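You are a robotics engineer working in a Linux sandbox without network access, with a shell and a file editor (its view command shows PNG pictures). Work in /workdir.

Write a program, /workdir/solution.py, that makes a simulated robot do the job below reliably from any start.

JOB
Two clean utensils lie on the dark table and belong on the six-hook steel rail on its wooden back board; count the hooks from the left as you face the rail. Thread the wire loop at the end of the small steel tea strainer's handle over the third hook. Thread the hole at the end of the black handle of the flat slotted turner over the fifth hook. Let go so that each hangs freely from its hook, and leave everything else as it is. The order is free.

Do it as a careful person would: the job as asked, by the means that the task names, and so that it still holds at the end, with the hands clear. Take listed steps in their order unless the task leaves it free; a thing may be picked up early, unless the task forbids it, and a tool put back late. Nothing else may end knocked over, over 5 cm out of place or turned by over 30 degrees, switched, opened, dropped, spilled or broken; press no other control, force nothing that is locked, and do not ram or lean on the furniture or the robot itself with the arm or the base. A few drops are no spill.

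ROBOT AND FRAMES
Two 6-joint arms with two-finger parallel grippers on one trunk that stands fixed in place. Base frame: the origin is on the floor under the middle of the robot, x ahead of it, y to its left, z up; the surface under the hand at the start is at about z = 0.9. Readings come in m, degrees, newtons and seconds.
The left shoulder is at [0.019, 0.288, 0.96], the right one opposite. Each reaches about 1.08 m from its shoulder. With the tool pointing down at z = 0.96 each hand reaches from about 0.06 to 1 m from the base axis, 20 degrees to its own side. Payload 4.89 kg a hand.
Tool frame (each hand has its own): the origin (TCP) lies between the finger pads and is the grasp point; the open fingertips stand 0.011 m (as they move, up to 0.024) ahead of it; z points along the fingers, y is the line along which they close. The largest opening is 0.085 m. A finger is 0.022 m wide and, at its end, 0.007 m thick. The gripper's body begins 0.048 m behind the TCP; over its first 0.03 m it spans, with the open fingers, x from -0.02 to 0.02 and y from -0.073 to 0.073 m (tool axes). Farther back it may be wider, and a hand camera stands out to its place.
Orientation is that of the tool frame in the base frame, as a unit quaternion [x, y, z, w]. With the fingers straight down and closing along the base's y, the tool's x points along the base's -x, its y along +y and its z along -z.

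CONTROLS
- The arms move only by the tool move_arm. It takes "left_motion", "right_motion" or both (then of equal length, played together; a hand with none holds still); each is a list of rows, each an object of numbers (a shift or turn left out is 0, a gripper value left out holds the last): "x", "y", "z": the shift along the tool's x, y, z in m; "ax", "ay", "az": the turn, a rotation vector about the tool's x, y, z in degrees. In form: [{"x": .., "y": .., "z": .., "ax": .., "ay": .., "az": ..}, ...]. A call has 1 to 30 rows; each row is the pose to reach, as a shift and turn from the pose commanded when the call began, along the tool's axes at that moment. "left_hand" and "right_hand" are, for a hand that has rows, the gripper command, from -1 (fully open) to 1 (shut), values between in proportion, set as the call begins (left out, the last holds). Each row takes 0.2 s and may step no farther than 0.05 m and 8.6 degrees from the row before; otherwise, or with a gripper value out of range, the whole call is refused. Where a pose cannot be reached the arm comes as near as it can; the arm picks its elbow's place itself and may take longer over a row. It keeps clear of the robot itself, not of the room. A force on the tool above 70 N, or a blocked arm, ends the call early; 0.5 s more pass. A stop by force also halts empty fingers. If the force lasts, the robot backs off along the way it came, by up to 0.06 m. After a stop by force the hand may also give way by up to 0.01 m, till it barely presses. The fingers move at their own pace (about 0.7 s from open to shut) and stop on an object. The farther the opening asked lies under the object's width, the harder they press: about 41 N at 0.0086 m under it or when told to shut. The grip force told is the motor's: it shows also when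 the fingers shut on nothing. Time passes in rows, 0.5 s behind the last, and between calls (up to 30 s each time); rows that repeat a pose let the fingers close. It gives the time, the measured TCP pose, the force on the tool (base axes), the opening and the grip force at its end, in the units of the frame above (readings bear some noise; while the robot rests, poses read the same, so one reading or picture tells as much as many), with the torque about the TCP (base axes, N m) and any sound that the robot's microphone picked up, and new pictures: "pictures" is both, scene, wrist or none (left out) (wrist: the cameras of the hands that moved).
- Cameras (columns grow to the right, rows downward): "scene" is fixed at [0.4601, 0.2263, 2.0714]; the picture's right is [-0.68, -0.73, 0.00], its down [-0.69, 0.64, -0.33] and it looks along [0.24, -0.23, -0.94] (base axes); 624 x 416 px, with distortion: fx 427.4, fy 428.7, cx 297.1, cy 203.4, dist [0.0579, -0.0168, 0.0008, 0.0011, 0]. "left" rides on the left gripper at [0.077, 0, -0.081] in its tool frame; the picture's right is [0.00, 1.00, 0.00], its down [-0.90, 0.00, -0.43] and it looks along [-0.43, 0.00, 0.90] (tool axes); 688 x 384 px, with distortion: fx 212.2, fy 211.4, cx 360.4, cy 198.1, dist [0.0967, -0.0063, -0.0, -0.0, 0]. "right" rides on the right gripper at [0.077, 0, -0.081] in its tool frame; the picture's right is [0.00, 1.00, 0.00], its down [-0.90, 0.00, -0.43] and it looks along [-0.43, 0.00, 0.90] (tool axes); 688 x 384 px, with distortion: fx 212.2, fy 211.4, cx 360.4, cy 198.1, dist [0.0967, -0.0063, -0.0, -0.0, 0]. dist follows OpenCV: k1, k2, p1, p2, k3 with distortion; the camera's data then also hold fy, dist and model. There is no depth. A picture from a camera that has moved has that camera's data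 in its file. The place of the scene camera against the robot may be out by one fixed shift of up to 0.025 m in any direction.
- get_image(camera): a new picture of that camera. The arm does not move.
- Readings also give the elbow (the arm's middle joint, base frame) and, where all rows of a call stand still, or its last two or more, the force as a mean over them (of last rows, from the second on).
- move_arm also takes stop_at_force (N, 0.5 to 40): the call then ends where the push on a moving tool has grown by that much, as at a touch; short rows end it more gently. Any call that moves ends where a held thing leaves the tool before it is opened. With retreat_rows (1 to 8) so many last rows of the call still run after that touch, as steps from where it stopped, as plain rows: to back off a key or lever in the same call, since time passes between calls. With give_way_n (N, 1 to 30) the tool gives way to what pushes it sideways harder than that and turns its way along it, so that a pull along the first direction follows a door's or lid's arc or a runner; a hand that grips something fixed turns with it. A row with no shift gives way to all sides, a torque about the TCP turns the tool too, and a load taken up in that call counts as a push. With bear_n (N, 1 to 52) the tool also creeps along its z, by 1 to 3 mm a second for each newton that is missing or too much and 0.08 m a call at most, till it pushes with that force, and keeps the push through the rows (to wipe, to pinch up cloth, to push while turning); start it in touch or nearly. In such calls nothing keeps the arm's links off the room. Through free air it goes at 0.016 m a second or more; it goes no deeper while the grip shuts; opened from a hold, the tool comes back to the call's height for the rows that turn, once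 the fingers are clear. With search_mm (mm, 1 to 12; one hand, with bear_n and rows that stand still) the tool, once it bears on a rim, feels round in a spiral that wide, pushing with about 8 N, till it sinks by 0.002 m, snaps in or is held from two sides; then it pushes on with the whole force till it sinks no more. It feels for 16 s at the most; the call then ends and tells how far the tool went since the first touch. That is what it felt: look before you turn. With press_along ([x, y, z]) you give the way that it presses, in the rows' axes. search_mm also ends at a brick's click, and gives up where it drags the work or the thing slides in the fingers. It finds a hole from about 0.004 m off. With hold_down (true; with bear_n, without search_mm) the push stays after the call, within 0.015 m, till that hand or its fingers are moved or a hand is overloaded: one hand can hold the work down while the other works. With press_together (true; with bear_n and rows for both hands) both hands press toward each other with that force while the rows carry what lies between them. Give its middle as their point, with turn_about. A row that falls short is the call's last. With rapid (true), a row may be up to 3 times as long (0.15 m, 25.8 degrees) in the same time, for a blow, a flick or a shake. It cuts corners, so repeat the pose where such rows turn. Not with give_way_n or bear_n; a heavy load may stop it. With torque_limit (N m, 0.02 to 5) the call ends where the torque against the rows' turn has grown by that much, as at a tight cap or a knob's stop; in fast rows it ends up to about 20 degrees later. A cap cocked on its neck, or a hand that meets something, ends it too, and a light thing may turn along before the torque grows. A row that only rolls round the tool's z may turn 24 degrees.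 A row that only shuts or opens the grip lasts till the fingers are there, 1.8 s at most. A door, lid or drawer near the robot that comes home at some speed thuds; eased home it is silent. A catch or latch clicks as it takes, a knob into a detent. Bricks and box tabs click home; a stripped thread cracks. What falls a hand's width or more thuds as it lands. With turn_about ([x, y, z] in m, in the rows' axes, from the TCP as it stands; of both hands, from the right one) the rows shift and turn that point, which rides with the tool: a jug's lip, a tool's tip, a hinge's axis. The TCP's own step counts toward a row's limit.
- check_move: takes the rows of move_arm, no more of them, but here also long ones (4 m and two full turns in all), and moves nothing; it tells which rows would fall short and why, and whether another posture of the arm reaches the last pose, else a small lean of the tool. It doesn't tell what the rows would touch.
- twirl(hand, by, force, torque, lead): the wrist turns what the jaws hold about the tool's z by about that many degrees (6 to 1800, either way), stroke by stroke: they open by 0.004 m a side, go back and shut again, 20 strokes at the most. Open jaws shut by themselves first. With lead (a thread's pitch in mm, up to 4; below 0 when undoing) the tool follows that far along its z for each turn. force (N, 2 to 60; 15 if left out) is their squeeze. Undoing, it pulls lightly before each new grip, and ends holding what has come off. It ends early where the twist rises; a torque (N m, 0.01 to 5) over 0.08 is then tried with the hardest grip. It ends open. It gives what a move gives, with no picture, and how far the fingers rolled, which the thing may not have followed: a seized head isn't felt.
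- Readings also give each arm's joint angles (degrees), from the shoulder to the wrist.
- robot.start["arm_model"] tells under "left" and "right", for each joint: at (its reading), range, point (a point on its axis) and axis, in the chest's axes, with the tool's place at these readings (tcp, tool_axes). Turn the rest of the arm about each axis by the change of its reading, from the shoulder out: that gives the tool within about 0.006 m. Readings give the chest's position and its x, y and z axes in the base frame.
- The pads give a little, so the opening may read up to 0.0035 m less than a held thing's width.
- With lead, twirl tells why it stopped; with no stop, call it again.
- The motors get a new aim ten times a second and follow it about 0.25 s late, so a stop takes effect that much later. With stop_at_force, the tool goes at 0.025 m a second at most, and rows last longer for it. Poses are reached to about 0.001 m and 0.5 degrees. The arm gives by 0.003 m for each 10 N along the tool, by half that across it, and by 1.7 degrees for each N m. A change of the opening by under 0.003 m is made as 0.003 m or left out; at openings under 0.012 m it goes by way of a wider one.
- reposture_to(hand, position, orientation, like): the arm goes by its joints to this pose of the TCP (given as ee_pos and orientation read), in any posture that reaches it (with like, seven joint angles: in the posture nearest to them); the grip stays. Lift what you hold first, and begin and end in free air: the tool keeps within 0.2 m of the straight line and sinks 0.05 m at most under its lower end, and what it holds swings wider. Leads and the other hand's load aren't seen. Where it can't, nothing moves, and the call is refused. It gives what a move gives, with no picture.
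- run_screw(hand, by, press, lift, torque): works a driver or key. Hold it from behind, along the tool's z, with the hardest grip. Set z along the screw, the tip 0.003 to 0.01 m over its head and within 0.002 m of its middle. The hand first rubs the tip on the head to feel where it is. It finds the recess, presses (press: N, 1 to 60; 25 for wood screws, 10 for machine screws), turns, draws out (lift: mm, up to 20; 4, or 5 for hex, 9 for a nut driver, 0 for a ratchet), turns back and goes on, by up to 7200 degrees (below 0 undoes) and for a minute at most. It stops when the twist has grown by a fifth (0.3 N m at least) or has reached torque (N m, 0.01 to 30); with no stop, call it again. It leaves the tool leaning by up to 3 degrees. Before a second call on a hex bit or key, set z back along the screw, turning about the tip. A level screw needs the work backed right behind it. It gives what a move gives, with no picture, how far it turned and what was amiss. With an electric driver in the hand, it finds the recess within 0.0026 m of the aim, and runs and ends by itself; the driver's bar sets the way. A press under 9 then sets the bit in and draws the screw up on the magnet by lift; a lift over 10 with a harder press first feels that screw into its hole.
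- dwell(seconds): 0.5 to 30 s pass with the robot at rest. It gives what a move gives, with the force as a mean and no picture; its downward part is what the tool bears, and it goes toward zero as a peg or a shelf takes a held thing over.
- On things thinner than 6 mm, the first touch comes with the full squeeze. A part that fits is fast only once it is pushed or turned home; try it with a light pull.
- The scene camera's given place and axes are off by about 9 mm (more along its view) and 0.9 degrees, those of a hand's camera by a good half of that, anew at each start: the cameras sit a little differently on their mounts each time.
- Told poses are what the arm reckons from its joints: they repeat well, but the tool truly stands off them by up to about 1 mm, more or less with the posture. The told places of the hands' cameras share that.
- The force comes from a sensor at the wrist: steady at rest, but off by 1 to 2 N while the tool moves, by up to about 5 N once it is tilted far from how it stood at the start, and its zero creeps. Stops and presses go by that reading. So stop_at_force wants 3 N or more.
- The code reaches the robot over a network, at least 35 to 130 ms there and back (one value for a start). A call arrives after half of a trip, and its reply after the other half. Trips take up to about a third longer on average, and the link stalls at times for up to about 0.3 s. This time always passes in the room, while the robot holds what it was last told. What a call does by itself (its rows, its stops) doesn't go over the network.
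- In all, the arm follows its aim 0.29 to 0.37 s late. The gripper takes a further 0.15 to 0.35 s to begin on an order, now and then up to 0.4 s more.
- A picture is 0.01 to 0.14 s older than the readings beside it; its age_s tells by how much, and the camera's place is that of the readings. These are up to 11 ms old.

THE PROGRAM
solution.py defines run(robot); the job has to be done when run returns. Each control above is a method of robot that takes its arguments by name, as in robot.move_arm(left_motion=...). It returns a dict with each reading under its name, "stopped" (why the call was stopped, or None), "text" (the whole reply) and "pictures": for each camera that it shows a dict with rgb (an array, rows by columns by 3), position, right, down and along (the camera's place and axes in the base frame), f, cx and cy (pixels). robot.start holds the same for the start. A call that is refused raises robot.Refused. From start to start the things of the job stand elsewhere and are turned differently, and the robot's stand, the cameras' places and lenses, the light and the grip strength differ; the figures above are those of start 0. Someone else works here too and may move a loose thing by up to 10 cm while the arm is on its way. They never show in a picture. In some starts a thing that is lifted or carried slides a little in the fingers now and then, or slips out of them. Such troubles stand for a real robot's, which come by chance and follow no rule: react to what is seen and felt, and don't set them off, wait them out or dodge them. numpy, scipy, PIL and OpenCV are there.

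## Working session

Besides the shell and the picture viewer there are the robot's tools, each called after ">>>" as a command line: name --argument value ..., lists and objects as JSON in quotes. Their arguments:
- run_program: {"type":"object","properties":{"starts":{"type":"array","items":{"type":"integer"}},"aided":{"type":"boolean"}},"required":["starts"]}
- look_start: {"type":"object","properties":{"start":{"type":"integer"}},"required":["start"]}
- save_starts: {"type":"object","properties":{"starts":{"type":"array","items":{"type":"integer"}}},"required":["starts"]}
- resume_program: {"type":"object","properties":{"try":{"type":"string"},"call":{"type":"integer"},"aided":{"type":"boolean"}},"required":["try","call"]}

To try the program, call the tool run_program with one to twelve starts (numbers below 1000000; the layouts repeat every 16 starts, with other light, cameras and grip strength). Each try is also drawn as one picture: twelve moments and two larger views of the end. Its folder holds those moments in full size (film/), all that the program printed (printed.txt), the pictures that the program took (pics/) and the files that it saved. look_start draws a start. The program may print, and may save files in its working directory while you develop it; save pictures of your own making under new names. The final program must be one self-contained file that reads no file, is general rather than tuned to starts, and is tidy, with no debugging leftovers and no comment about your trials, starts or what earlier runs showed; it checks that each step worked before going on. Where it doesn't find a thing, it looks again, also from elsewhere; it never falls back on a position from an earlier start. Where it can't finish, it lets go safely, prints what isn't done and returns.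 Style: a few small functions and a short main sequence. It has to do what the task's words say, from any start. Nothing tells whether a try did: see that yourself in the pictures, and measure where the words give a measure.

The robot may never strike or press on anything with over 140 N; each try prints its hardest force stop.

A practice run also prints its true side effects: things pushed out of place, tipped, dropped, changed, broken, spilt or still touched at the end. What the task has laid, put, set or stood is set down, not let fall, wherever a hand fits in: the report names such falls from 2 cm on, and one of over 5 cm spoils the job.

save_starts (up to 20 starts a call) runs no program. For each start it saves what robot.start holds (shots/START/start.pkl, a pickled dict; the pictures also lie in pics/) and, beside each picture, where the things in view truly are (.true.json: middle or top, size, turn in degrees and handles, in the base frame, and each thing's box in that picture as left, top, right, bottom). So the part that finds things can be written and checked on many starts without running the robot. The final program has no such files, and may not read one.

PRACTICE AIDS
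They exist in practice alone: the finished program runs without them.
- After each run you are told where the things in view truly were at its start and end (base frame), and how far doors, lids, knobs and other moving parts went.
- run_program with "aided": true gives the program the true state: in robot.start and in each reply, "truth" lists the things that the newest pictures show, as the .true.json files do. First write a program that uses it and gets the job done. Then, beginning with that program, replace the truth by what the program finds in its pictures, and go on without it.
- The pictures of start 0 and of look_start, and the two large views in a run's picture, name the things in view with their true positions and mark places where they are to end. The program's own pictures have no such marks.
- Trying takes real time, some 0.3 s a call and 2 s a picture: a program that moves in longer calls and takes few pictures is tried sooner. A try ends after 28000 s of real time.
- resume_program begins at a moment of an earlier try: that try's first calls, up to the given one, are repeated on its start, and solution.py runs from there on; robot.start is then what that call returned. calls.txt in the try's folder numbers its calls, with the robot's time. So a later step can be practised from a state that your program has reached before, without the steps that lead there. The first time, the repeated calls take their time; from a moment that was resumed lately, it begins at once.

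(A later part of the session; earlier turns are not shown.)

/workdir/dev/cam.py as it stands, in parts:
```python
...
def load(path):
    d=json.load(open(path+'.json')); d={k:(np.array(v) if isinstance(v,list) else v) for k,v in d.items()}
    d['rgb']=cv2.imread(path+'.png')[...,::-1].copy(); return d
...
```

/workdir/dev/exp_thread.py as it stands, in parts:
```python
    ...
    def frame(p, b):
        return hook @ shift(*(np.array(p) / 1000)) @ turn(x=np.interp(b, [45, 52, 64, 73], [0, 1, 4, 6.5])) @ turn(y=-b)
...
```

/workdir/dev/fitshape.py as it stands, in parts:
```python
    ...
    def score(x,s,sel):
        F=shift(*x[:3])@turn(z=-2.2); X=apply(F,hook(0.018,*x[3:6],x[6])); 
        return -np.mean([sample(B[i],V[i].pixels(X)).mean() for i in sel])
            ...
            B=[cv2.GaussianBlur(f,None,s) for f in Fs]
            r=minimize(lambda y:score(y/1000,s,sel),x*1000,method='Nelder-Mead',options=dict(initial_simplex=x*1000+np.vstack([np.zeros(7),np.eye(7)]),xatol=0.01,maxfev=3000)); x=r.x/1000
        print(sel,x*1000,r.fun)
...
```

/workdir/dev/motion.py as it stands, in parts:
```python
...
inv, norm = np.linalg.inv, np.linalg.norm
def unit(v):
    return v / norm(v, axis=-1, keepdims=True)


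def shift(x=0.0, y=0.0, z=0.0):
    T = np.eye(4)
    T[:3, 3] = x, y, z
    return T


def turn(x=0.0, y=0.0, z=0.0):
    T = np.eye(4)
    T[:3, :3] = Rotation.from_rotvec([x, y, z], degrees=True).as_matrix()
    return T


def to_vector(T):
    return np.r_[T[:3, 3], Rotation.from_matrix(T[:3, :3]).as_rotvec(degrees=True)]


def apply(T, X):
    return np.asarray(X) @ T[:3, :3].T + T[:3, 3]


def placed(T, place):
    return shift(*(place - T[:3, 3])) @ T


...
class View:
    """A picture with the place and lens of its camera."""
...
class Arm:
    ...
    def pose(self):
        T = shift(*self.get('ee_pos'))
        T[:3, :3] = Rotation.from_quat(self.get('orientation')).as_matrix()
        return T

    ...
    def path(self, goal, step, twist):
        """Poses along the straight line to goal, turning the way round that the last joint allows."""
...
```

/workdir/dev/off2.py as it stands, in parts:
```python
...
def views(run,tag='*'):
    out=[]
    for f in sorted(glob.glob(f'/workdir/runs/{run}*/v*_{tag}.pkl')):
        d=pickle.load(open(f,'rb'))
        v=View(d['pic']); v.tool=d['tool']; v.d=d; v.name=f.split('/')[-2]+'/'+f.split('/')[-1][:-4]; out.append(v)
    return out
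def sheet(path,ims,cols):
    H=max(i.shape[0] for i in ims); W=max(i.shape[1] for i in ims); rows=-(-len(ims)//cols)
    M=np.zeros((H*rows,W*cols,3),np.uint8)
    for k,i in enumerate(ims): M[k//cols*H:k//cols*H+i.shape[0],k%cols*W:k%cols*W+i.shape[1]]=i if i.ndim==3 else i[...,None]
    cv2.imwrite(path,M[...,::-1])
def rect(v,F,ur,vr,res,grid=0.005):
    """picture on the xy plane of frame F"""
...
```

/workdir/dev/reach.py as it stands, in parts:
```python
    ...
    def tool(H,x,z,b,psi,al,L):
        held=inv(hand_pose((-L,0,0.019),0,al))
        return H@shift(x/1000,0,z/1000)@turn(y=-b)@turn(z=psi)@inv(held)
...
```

View /workdir/view/a.png

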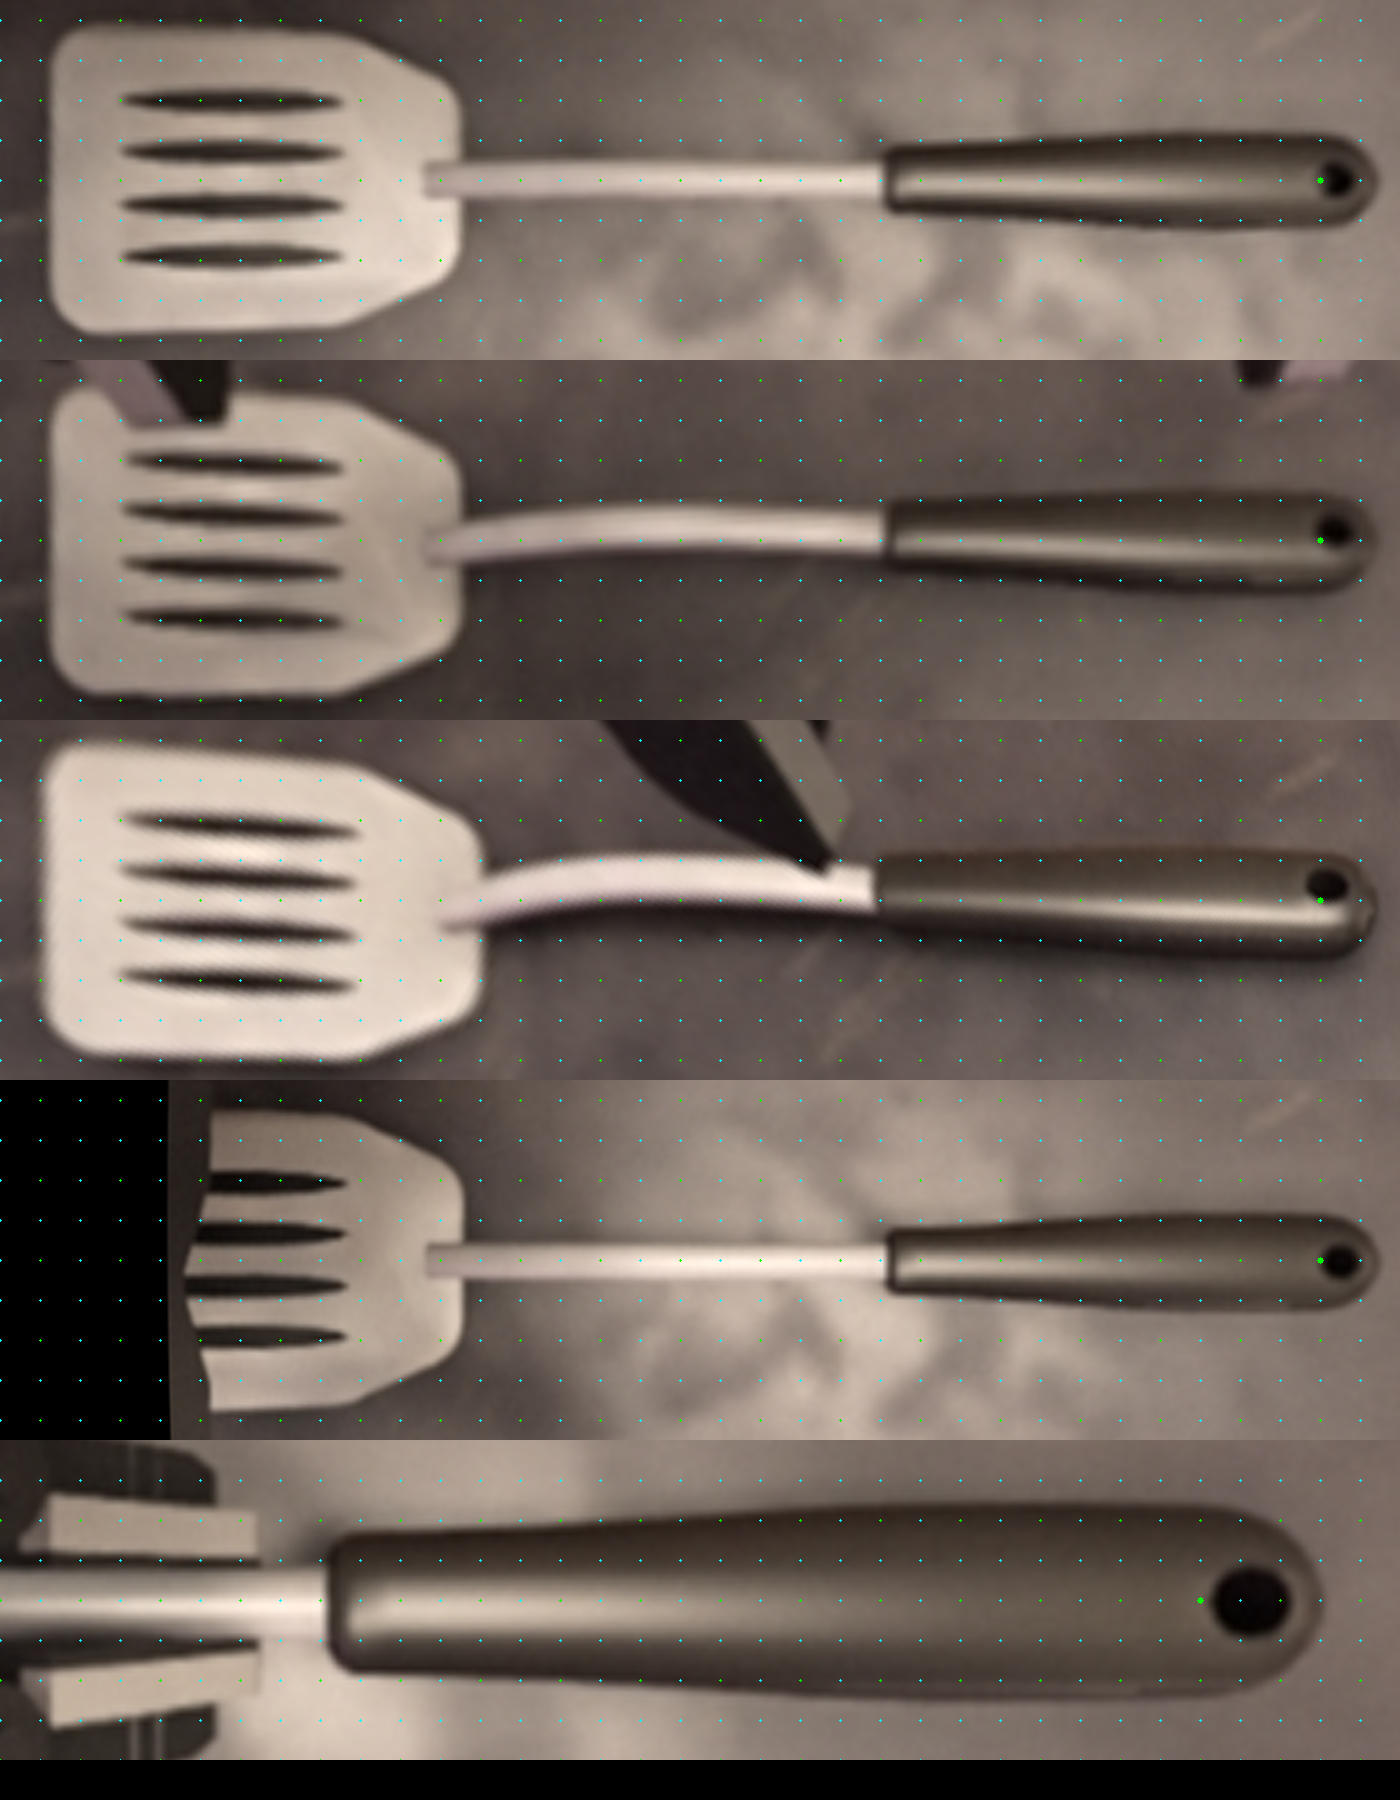

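View /workdir/view/b.png

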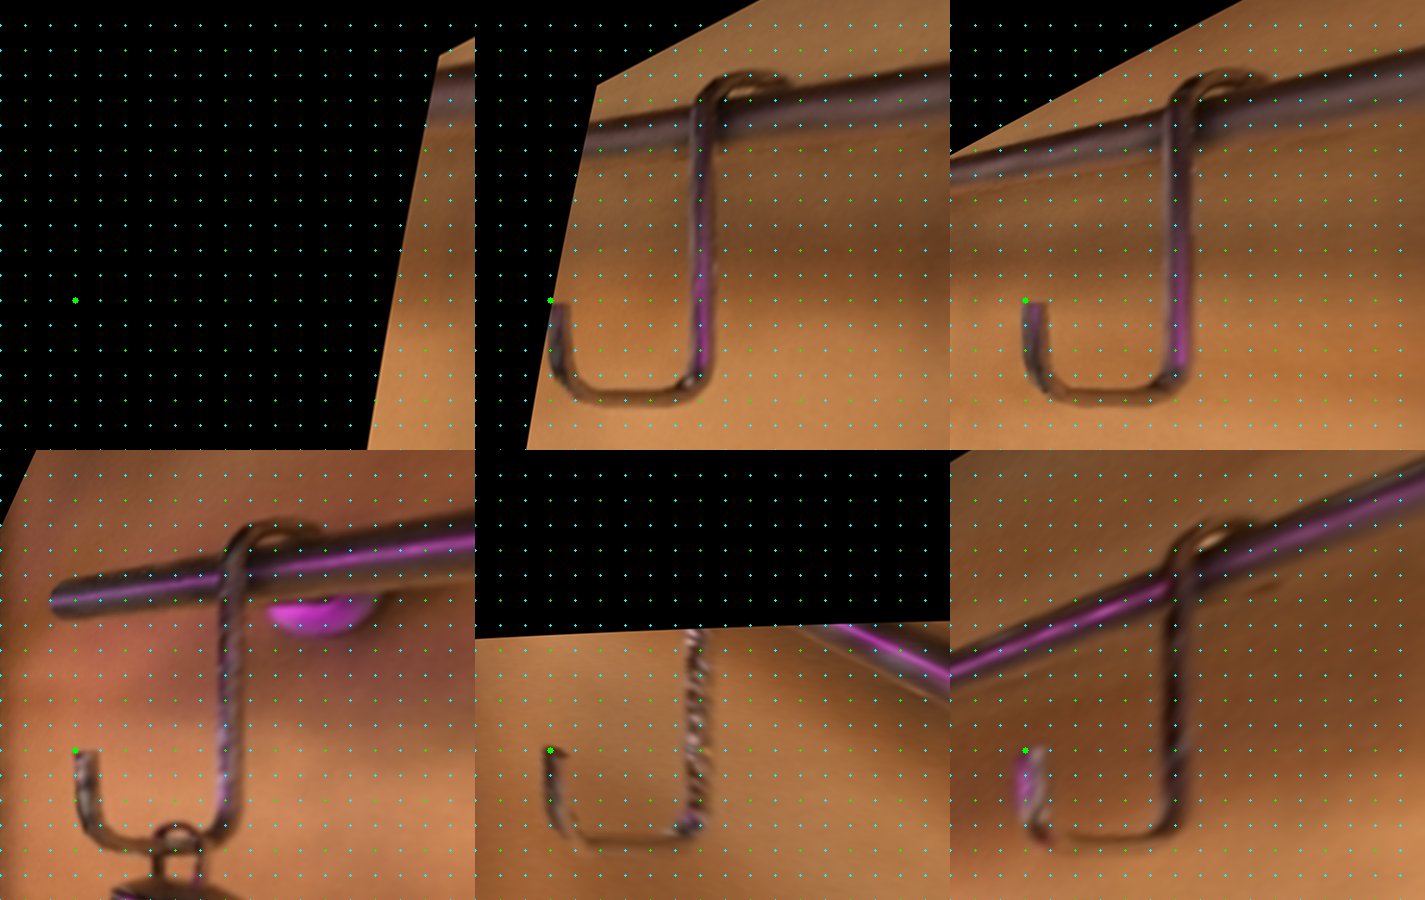

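```bash
cd /workdir; cat > dev/vision.py <<'EOF'


# ---------------------------------------------------------------- shapes

def wire(points, radius=0.0, mirror=False, spacing=3.0):
    """Rows of place, direction and radius (m) along a polyline given in mm; radius 0 is a plain edge."""
    points = np.array(points, float)
    run = np.r_[0, np.cumsum(norm(np.diff(points, axis=0), axis=1))]
    marks = np.linspace(0, run[-1], int(run[-1] / spacing) + 2)
    P = np.stack([np.interp(marks, run, column) for column in points.T], 1)
    rows = np.c_[(P[1:] + P[:-1]) / 2000, unit(np.diff(P, axis=0)), np.full(len(P) - 1, radius / 1000)]
    return np.r_[rows, rows * [1, -1, 1, 1, -1, 1, 1]] if mirror else rows


def arc(x, radius, first, last):
    return [(x + radius * np.cos(a), radius * np.sin(a), 0) for a in np.radians(np.linspace(first, last, 16))]


def moved(T, shape):
    return np.c_[apply(T, shape[:, :3]), shape[:, 3:6] @ T[:3, :3].T, shape[:, 6]]


HOOK = wire([(0, 0, 0), (0.4, 0, -11), (2.2, 0, -16), (6.5, 0, -19), (22, 0, -19.2), (26.5, 0, -17), (28.7, 0, -12), (29, 0, 30)], 1.6, spacing=2)
RAIL = np.concatenate([moved(shift(y=-0.1 * k), HOOK[::2]) for k in range(6)] + [wire([(38, 35, 37), (38, -535, 37)], 4, spacing=12)])
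TURNER_HANDLE = wire(arc(0, 11.6, 0, 90) + [(-20, 12.2, 0), (-42, 12, 0), (-80, 10, 0), (-111, 8.3, 0), (-111, 0, 0)], mirror=True)
TURNER = np.r_[TURNER_HANDLE, wire([(-112, 0, 0), (-170, 0, -1), (-200, 0, -6), (-215, 0, -13)], 4.3),
               wire([(-217, 6, -15), (-217, 15, -15), (-222, 24, -15), (-246, 36.5, -16), (-309, 38, -15), (-316, 35, -14),
                     (-319, 28, -14), (-319, 0, -14)], mirror=True, spacing=5),
               wire([(-254, 6.5, -16), (-295, 6.5, -15)], 2.2, True, 5), wire([(-254, 19.5, -16), (-295, 19.5, -15)], 2.2, True, 5)]
STRAINER_LOOP = wire(arc(0, 7.7, 0, 90) + [(-52, 6.6, 0)], 1.1, True, 2)
STRAINER = np.r_[STRAINER_LOOP[::2], wire([(-52, 6.6, 0), (-79.5, 6, 0), (-98, 9.8, 0)], 1.1, True, 4), wire(arc(-133.3, 33.8, 0, 180), 1.8, True, 4)]


# ---------------------------------------------------------------- matching shapes to pictures

def blur(image, sigma):
    return cv2.GaussianBlur(image, (0, 0), sigma)


def sample(image, pixels):
    return cv2.remap(image, pixels, None, cv2.INTER_LINEAR)


def edges(rgb, spread):
    """Edge strength times (cos, sin) of twice the edge's direction, scaled by the contrast nearby."""
    smooth = blur(np.log(rgb.astype(np.float32) + 25), 0.7)
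    down, right = np.gradient(smooth, axis=(0, 1))
    field = np.dstack([(down ** 2 - right ** 2).sum(2), -2 * (down * right).sum(2)])
    power = (down ** 2 + right ** 2).sum(2)
    field = blur(field, spread) / (blur(power, spread + 2) + FLOOR)[..., None]
    return field / np.sqrt(norm(field, axis=2, keepdims=True) + 0.3)

FLOOR = 0.002

def doubled(direction):
    x, y = unit(direction).T
    return np.c_[x * x - y * y, 2 * x * y]


def support(view, field, shape):
    """How well the edges of the picture bear out each row of a shape placed in the base frame."""
    middle = view.pixels(shape[:, :3])
    along = view.pixels(shape[:, :3] + 0.001 * shape[:, 3:6]) - middle + 1e-6
    side = unit(np.cross(shape[:, 3:6], shape[:, :3] - view.pose[:3, 3])) * shape[:, 6:]
    found = sample(field, view.pixels(np.stack([shape[:, :3] + side, shape[:, :3] - side])))
    return (found.mean(0) * doubled(along)).sum(1)


def refine(views, shape, pose, free, spreads=(3, 1.5, 0.6)):
    """Slide and turn pose along its free axes (0 to 5) till the shape fits the views; gives pose and score."""
    def varied(x):
        v = np.zeros(6)
        v[free] = x
        return pose @ shift(*v[:3] / 1000) @ turn(*v[3:] / 2)

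    x = np.zeros(len(free))
    for spread in spreads:
        fields = [edges(view.rgb, spread) for view in views]

        def misfit(x):
            there = moved(varied(x), shape)
            return -np.mean([support(view, field, there).mean() for view, field in zip(views, fields)])
        best = minimize(misfit, x, method='Nelder-Mead', options=dict(
            initial_simplex=x + 1.5 * spread * np.eye(len(x) + 1, len(x)), xatol=0.05, fatol=1e-3))
        x = best.x
    return varied(x), -best.fun


def search(views, shape, corner, size, stances, cell=(0.002, 0.002, 0.008)):
    """Best pose of a shape, in any of the stances, with its origin anywhere in a box with one corner and axes given."""
    cell = np.array(cell)
    shapes = [moved(inv(placed(corner, np.zeros(3))) @ stance, shape) for stance in stances]
    steps = [np.round(s[:, :3] / cell).astype(int) for s in shapes]
    low, high = np.min(steps, (0, 1)), np.max(steps, (0, 1))
    count = (np.array(size) / cell).astype(int) + 1
    xs, ys, zs = (np.arange(a, b) * c for a, b, c in zip(low, high + count, cell))
    volume = np.zeros((2, len(zs), len(ys), len(xs)), np.float32)
    for level, z in enumerate(zs):
        plane = apply(corner, np.stack(np.broadcast_arrays(xs, ys[:, None], z), -1))
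        for view in views:
            pixels = view.pixels(plane)
            inside = cv2.erode(sample(np.ones(view.rgb.shape[:2], np.float32), pixels), np.ones((7, 7)))
            volume[:, level] += np.moveaxis(edges(sample(view.rgb, pixels), 1.3), 2, 0) * inside
    best = -np.inf, None
    for stance, rows, step in zip(stances, shapes, steps):
        total = np.zeros(count[::-1], np.float32)
        for (i, j, k), (c, s) in zip(step - low, doubled(rows[:, 3:5] + 1e-6) * norm(rows[:, 3:5], axis=1, keepdims=True)):
            part = volume[:, k:k + count[2], j:j + count[1], i:i + count[0]]
            total += float(c) * part[0] + float(s) * part[1]
        if total.max() > best[0]:
            place = np.array(np.unravel_index(total.argmax(), total.shape))[::-1] * cell
            best = total.max(), shift(*apply(corner, place)) @ stance
    return best[1]
EOF
cat > dev/t1.py <<'EOF'
import sys,time; sys.path.insert(0,'/workdir/dev')
from off2 import *
exec(open('/workdir/dev/vision.py').read())
def draw(v,shape,T,sc=2,box=None):
    im=cv2.resize(v.rgb,None,fx=sc,fy=sc,interpolation=cv2.INTER_CUBIC)
    for p in v.pixels(apply(T,shape[:,:3])): cv2.circle(im,(int(round((p[0]+.5)*sc-.5)),int(round((p[1]+.5)*sc-.5))),1,(0,255,0),-1)
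    return im if box is None else im[box[1]*sc:box[3]*sc,box[0]*sc:box[2]*sc]
def true(v,name):
    t=[t for t in v.d['truth'] if t['name']==name]
    if not t: return None
    t=t[0]
    if 'hook' in name: return shift(*t['top'][:2], 1.382) @ turn(z=t['yaw'] + 90) @ shift(-0.0138)
    h=t['yaw']+180
    if name=='turner': return shift(*t['centre'][:2], 0.9065) @ turn(z=h) @ shift(0.155)@turn(y=3.5)
    return shift(*t['centre'][:2], 0.914) @ turn(z=h) @ shift(0.041) @ turn(y=14) @ shift(0.045)
def err(T,G): 
    e=to_vector(inv(G)@T); return np.round(np.r_[e[:3]*1000,e[3:]],1)
def table(v,name):
    shape,slope,z=(TURNER,3.5,0.9065) if name=='turner' else (STRAINER,14,0.9031)
    T=search([v],shape[::2],shift(0.15,-0.3,z),(0.7,0.85,0),[turn(z=h)@turn(y=slope) for h in range(0,360,3)],cell=(0.003,0.003,0.008))
    S=turn(y=slope)
    T,s=refine([v],moved(S,shape),T@inv(S),[0,1,5])
    return T@S,s
if __name__=='__main__':
  for run in sys.argv[1:]:
    vs=views(run,'rail'); t=time.time()
    T=search(vs,RAIL,shift(0.68,0.1,1.25)@turn(z=90)@turn(x=90),(0.55,0.25,0.3),[turn(z=h) for h in range(-12,13,2)],cell=(0.003,0.003,0.006))
    T,s=refine(vs,RAIL,T,[0,1,2,5]); print('rail',err(T@shift(y=-0.2),true(vs[0],'third utensil rail hook')),round(s,2),round(time.time()-t,1),[round(refine(vs,RAIL,T@shift(y=d),[0,1,2,5])[1],2) for d in (-.1,.1)])
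    for v in views(run,'table')+views(run,'*high')+views(run,'*pre'):
        for name in ('tea strainer','turner'):
            t=time.time(); T,s=table(v,name); G=true(v,name)
            print(v.name,name,None if G is None else err(T,G),round(s,2),round(time.time()-t,1))
EOF
python3 dev/t1.py 017
```

```text
rail [4.4 4.3 2.3 0.  0.  0.1] 0.61 11.1 [np.float64(0.52), np.float64(0.49)]
017_start0/v004_table tea strainer [-236.   243.5  -58.9   -1.4   -0.     5.7] 0.52 1.1
017_start0/v004_table turner [-1.9  3.  -0.1  0.  -0.  -0.4] 1.23 1.7
017_start0/v005_table tea strainer [-5.   2.1 -1.3 -0.  -0.   0.1] 1.03 1.2
017_start0/v005_table turner [-1.4  1.  -0.1  0.  -0.  -0.4] 1.02 2.3
017_start0/v006_table tea strainer [-4.3  0.7 -1.1 -0.1 -0.   0.4] 0.87 1.2
017_start0/v006_table turner [-2.   1.6 -0.1 -0.  -0.   0.3] 0.78 1.6
017_start0/v015_table tea strainer [-251.6 -266.8  -62.7    2.2   -0.    -9. ] 0.56 0.9
017_start0/v015_table turner [-1.8  1.3 -0.1  0.  -0.  -0.4] 1.02 1.4
017_start0/v007_teahigh tea strainer [-4.9 -2.1 -1.2 -0.1 -0.   0.3] 1.06 1.0
017_start0/v007_teahigh turner [ 0.9 -1.   0.1 -0.  -0.   0.4] 1.02 1.2
017_start0/v016_turhigh tea strainer [-253.1 -285.1  -63.1    4.9   -0.   -19.5] 0.34 0.8
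017_start0/v016_turhigh turner [-1.8 -3.8 -0.1  0.  -0.  -0.5] 0.96 1.2
017_start0/v008_teapre tea strainer [-3.6 -2.  -0.9 -0.1 -0.   0.2] 0.88 0.8
017_start0/v008_teapre turner [ -78.1 -306.2   -4.8    0.3   -0.    -4.8] 0.29 1.5
017_start0/v017_turpre tea strainer [-250.8 -119.   -62.5   42.8   -0.  -171.8] 0.23 1.0
017_start0/v017_turpre turner [-3.9 -3.4 -0.2  0.  -0.  -0.5] 0.72 1.6
```

```bash
cd /workdir; cat > dev/t2.py <<'EOF'
from t1 import *
def startview(k,side):
    s=pickle.load(open(f'/workdir/shots/{k}/start.pkl','rb')); v=View(s['pictures'][side])
    v.tool=shift(*s[side+'_ee_pos']); v.tool[:3,:3]=Rotation.from_quat(s[side+'_orientation']).as_matrix(); return v
if __name__=='__main__':
    ims=[]
    for k,side in ((0,'left'),(0,'right'),(1,'left'),(2,'left'),(3,'left'),(7,'left'),(9,'left'),(13,'left')):
        v=startview(k,side)
        if k==0: v.pose=v.pose@(shift(-.0012,-.0057,-.0053)@turn(-.47,-.3,-.12) if side=='left' else shift(.0013,.0034,-.0031)@turn(0,.61,-.45))
        F=v.tool@shift(0.011)@np.array([[0,0,1,0],[1,0,0,0],[0,1,0,0],[0,0,0,1.]])
        ims.append(rect(v,F,(-0.07,0.07),(-0.04,0.02),0.0002,0.005))
    sheet('/workdir/view/a.png',ims,2)
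EOF
cd dev; python3 t2.py
```

```text
(no output)
```

View /workdir/view/a.png

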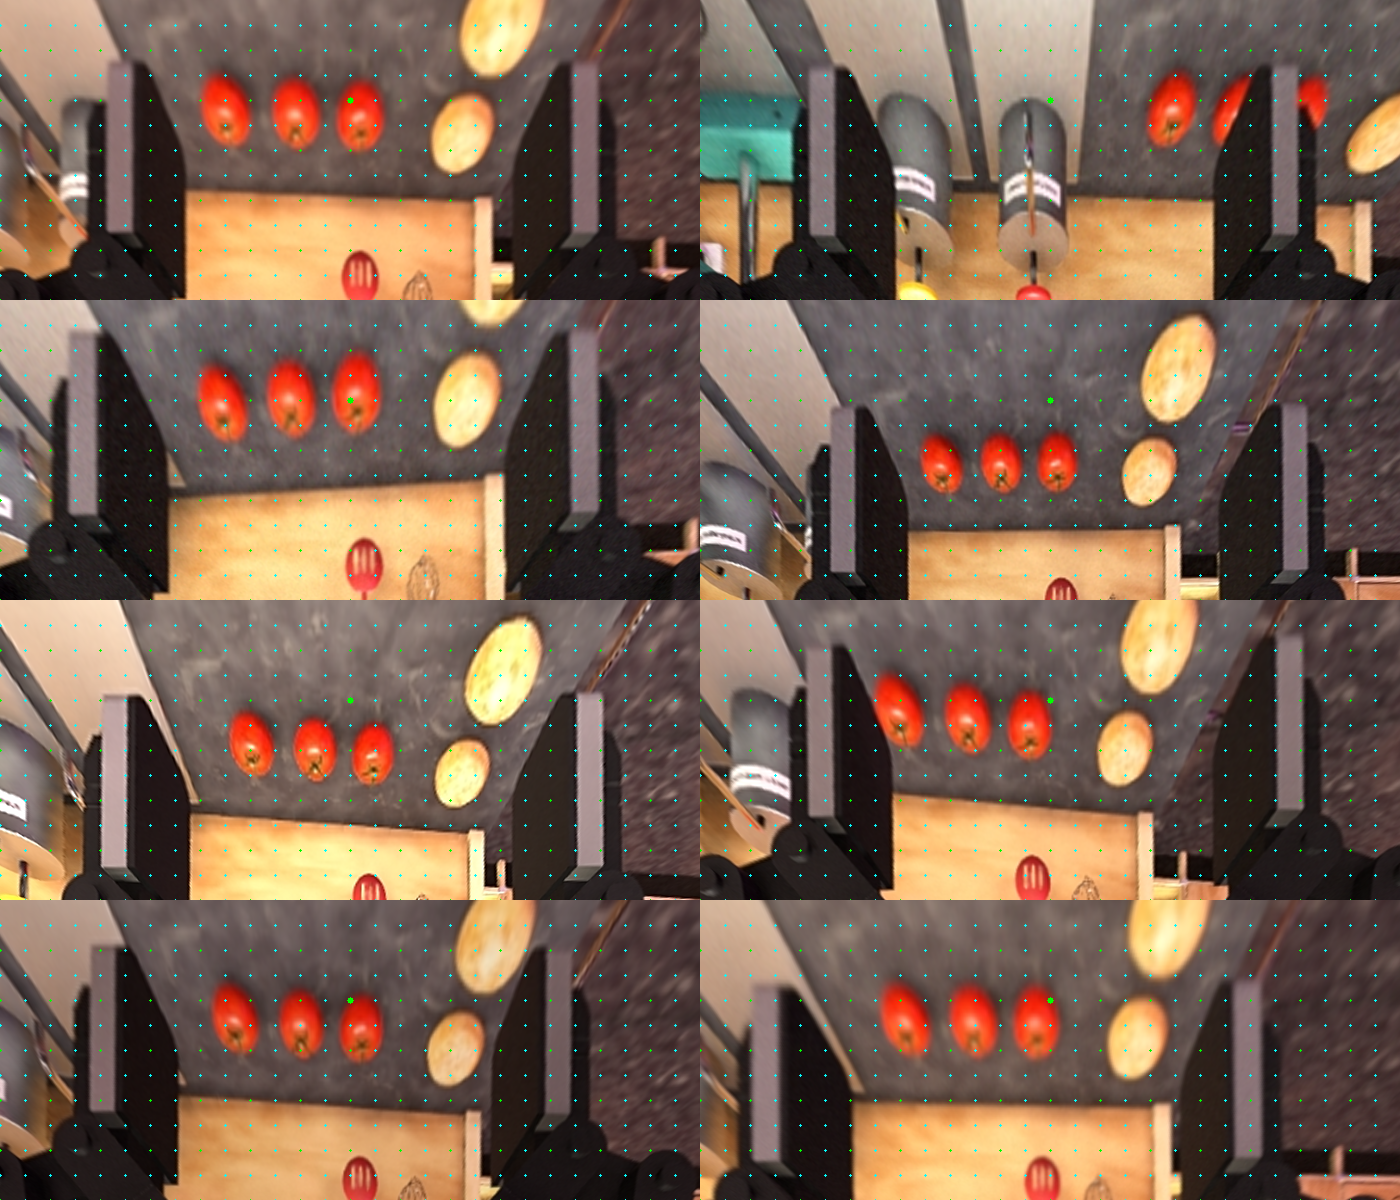

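```bash
cd /workdir/dev; python3 - <<'EOF'
s=open('vision.py').read()
s=s.replace("HOOK = wire(","""PADS = wire([(-11, 43.7, -12), (-11, 43.7, 7.5), (11, 43.7, 7.5), (11, 43.7, -26.5), (11, 48.9, -26.5), (11, 48.9, 7.5),
             (11, 43.7, 7.5)], mirror=True, spacing=1.5)
HOOK = wire(""")
s+='''

def camera_offset(view, tool):
    """How far the open finger pads appear from where they are, in the tool's axes: the error of the camera's told place."""
    box = tool @ shift(0.014, -0.014, -0.014) @ turn(y=-90)
    pose = search([view], PADS, box, (0.028, 0.028, 0.028), [placed(tool, np.zeros(3))], cell=(0.0006, 0.0006, 0.002))
    pose, score = refine([view], PADS, pose, [0, 1, 2], (1.0, 0.6))
    return (inv(tool) @ pose)[:3, 3], score
'''
open('vision.py','w').write(s)
EOF
cat > t3.py <<'EOF'
from t2 import *
D=[]
for k in (0,1,2,3,4,6,7,8,9,10,11,12,13,15):
    o=[]
    for side in ('left','right'):
        v=startview(k,side); d,s=camera_offset(v,v.tool); D.append(d); o+=[np.round(d*1000,1),round(s,2)]
    print(k,*o)
print(np.mean(D,0)*1000,np.std(D,0)*1000)
for v in views('017'):
    if v.d['w']>0.084: d,s=camera_offset(v,v.tool); print(v.name,np.round(d*1000,1),round(s,2))
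for side,M in (('left',shift(-.0012,-.0057,-.0053)@turn(-.47,-.3,-.12)),('right',shift(.0013,.0034,-.0031)@turn(0,.61,-.45))):
    v=startview(0,side); v.pose=v.pose@M; print(camera_offset(v,v.tool)[0]*1000)
EOF
python3 t3.py
```

```text
0 [-6.7  2.   3. ] 0.91 [ 1.6 -2.2  3.8] 0.94
1 [ 4.9 -3.2 -0.6] 0.87 [ 3.9 -3.  -6.3] 0.92
2 [-1.6  3.8 -6.5] 0.9 [ 1.1 -5.1 -7.2] 0.93
3 [ 1.7  0.3 -8.2] 0.9 [ 3.3  3.6 -5.5] 0.83
4 [ 1.5 -1.5 -7. ] 0.92 [ 4.9 -0.  -1.5] 0.85
6 [-13.   -1.2   8.8] 0.89 [  8.4  -3.  -11.3] 0.9
7 [0.8 1.  3.5] 0.89 [ 4.6  3.5 -2.3] 0.85
8 [-2.2  2.9 -3.7] 0.87 [-2.3  2.2 -7.8] 0.86
9 [-1.1 -4.1  4.9] 0.89 [ 3.4 -4.6 10.5] 0.91
10 [-5.7  0.1  5.8] 0.92 [  2.1  -7.6 -10.2] 0.88
11 [-0.5 -0.9  0.3] 0.86 [ 5.5 -3.2 -2.3] 0.89
12 [ 1.9 -4.9 -1.4] 0.9 [ 6.6  1.  -7.1] 0.86
13 [ 2.4 -8.3 -7.2] 0.86 [ 2.5 -3.  -6.8] 0.86
15 [-5.4  1.4  2.4] 0.94 [-1.6 -6.1 -0.9] 0.93
[ 0.751 -1.43  -2.164] [4.46  3.34  5.683]
017_start0/v001_rail [-6.9  2.2  3. ] 0.83
017_start0/v002_rail [-6.5  2.3  3. ] 0.83
017_start0/v003_rail [-6.9  2.3  3. ] 0.84
017_start0/v004_table [-6.5  2.3  3.1] 0.95
017_start0/v005_table [-7.   2.2  3. ] 0.92
017_start0/v006_table [-6.6  2.3  2.9] 0.89
017_start0/v007_teahigh [-6.3  2.3  2.8] 0.92
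017_start0/v008_teapre [-7.   2.6  3. ] 0.9
017_start0/v015_table [-7.   2.6  3.2] 0.92
017_start0/v016_turhigh [-7.   2.6  3.4] 0.9
017_start0/v017_turpre [-6.9  2.1  2.9] 0.88
017_start0/v023_final [-6.7  2.   3.3] 0.91
[ 0.184  0.377 -0.098]
[-0.175  0.633 -0.471]
```

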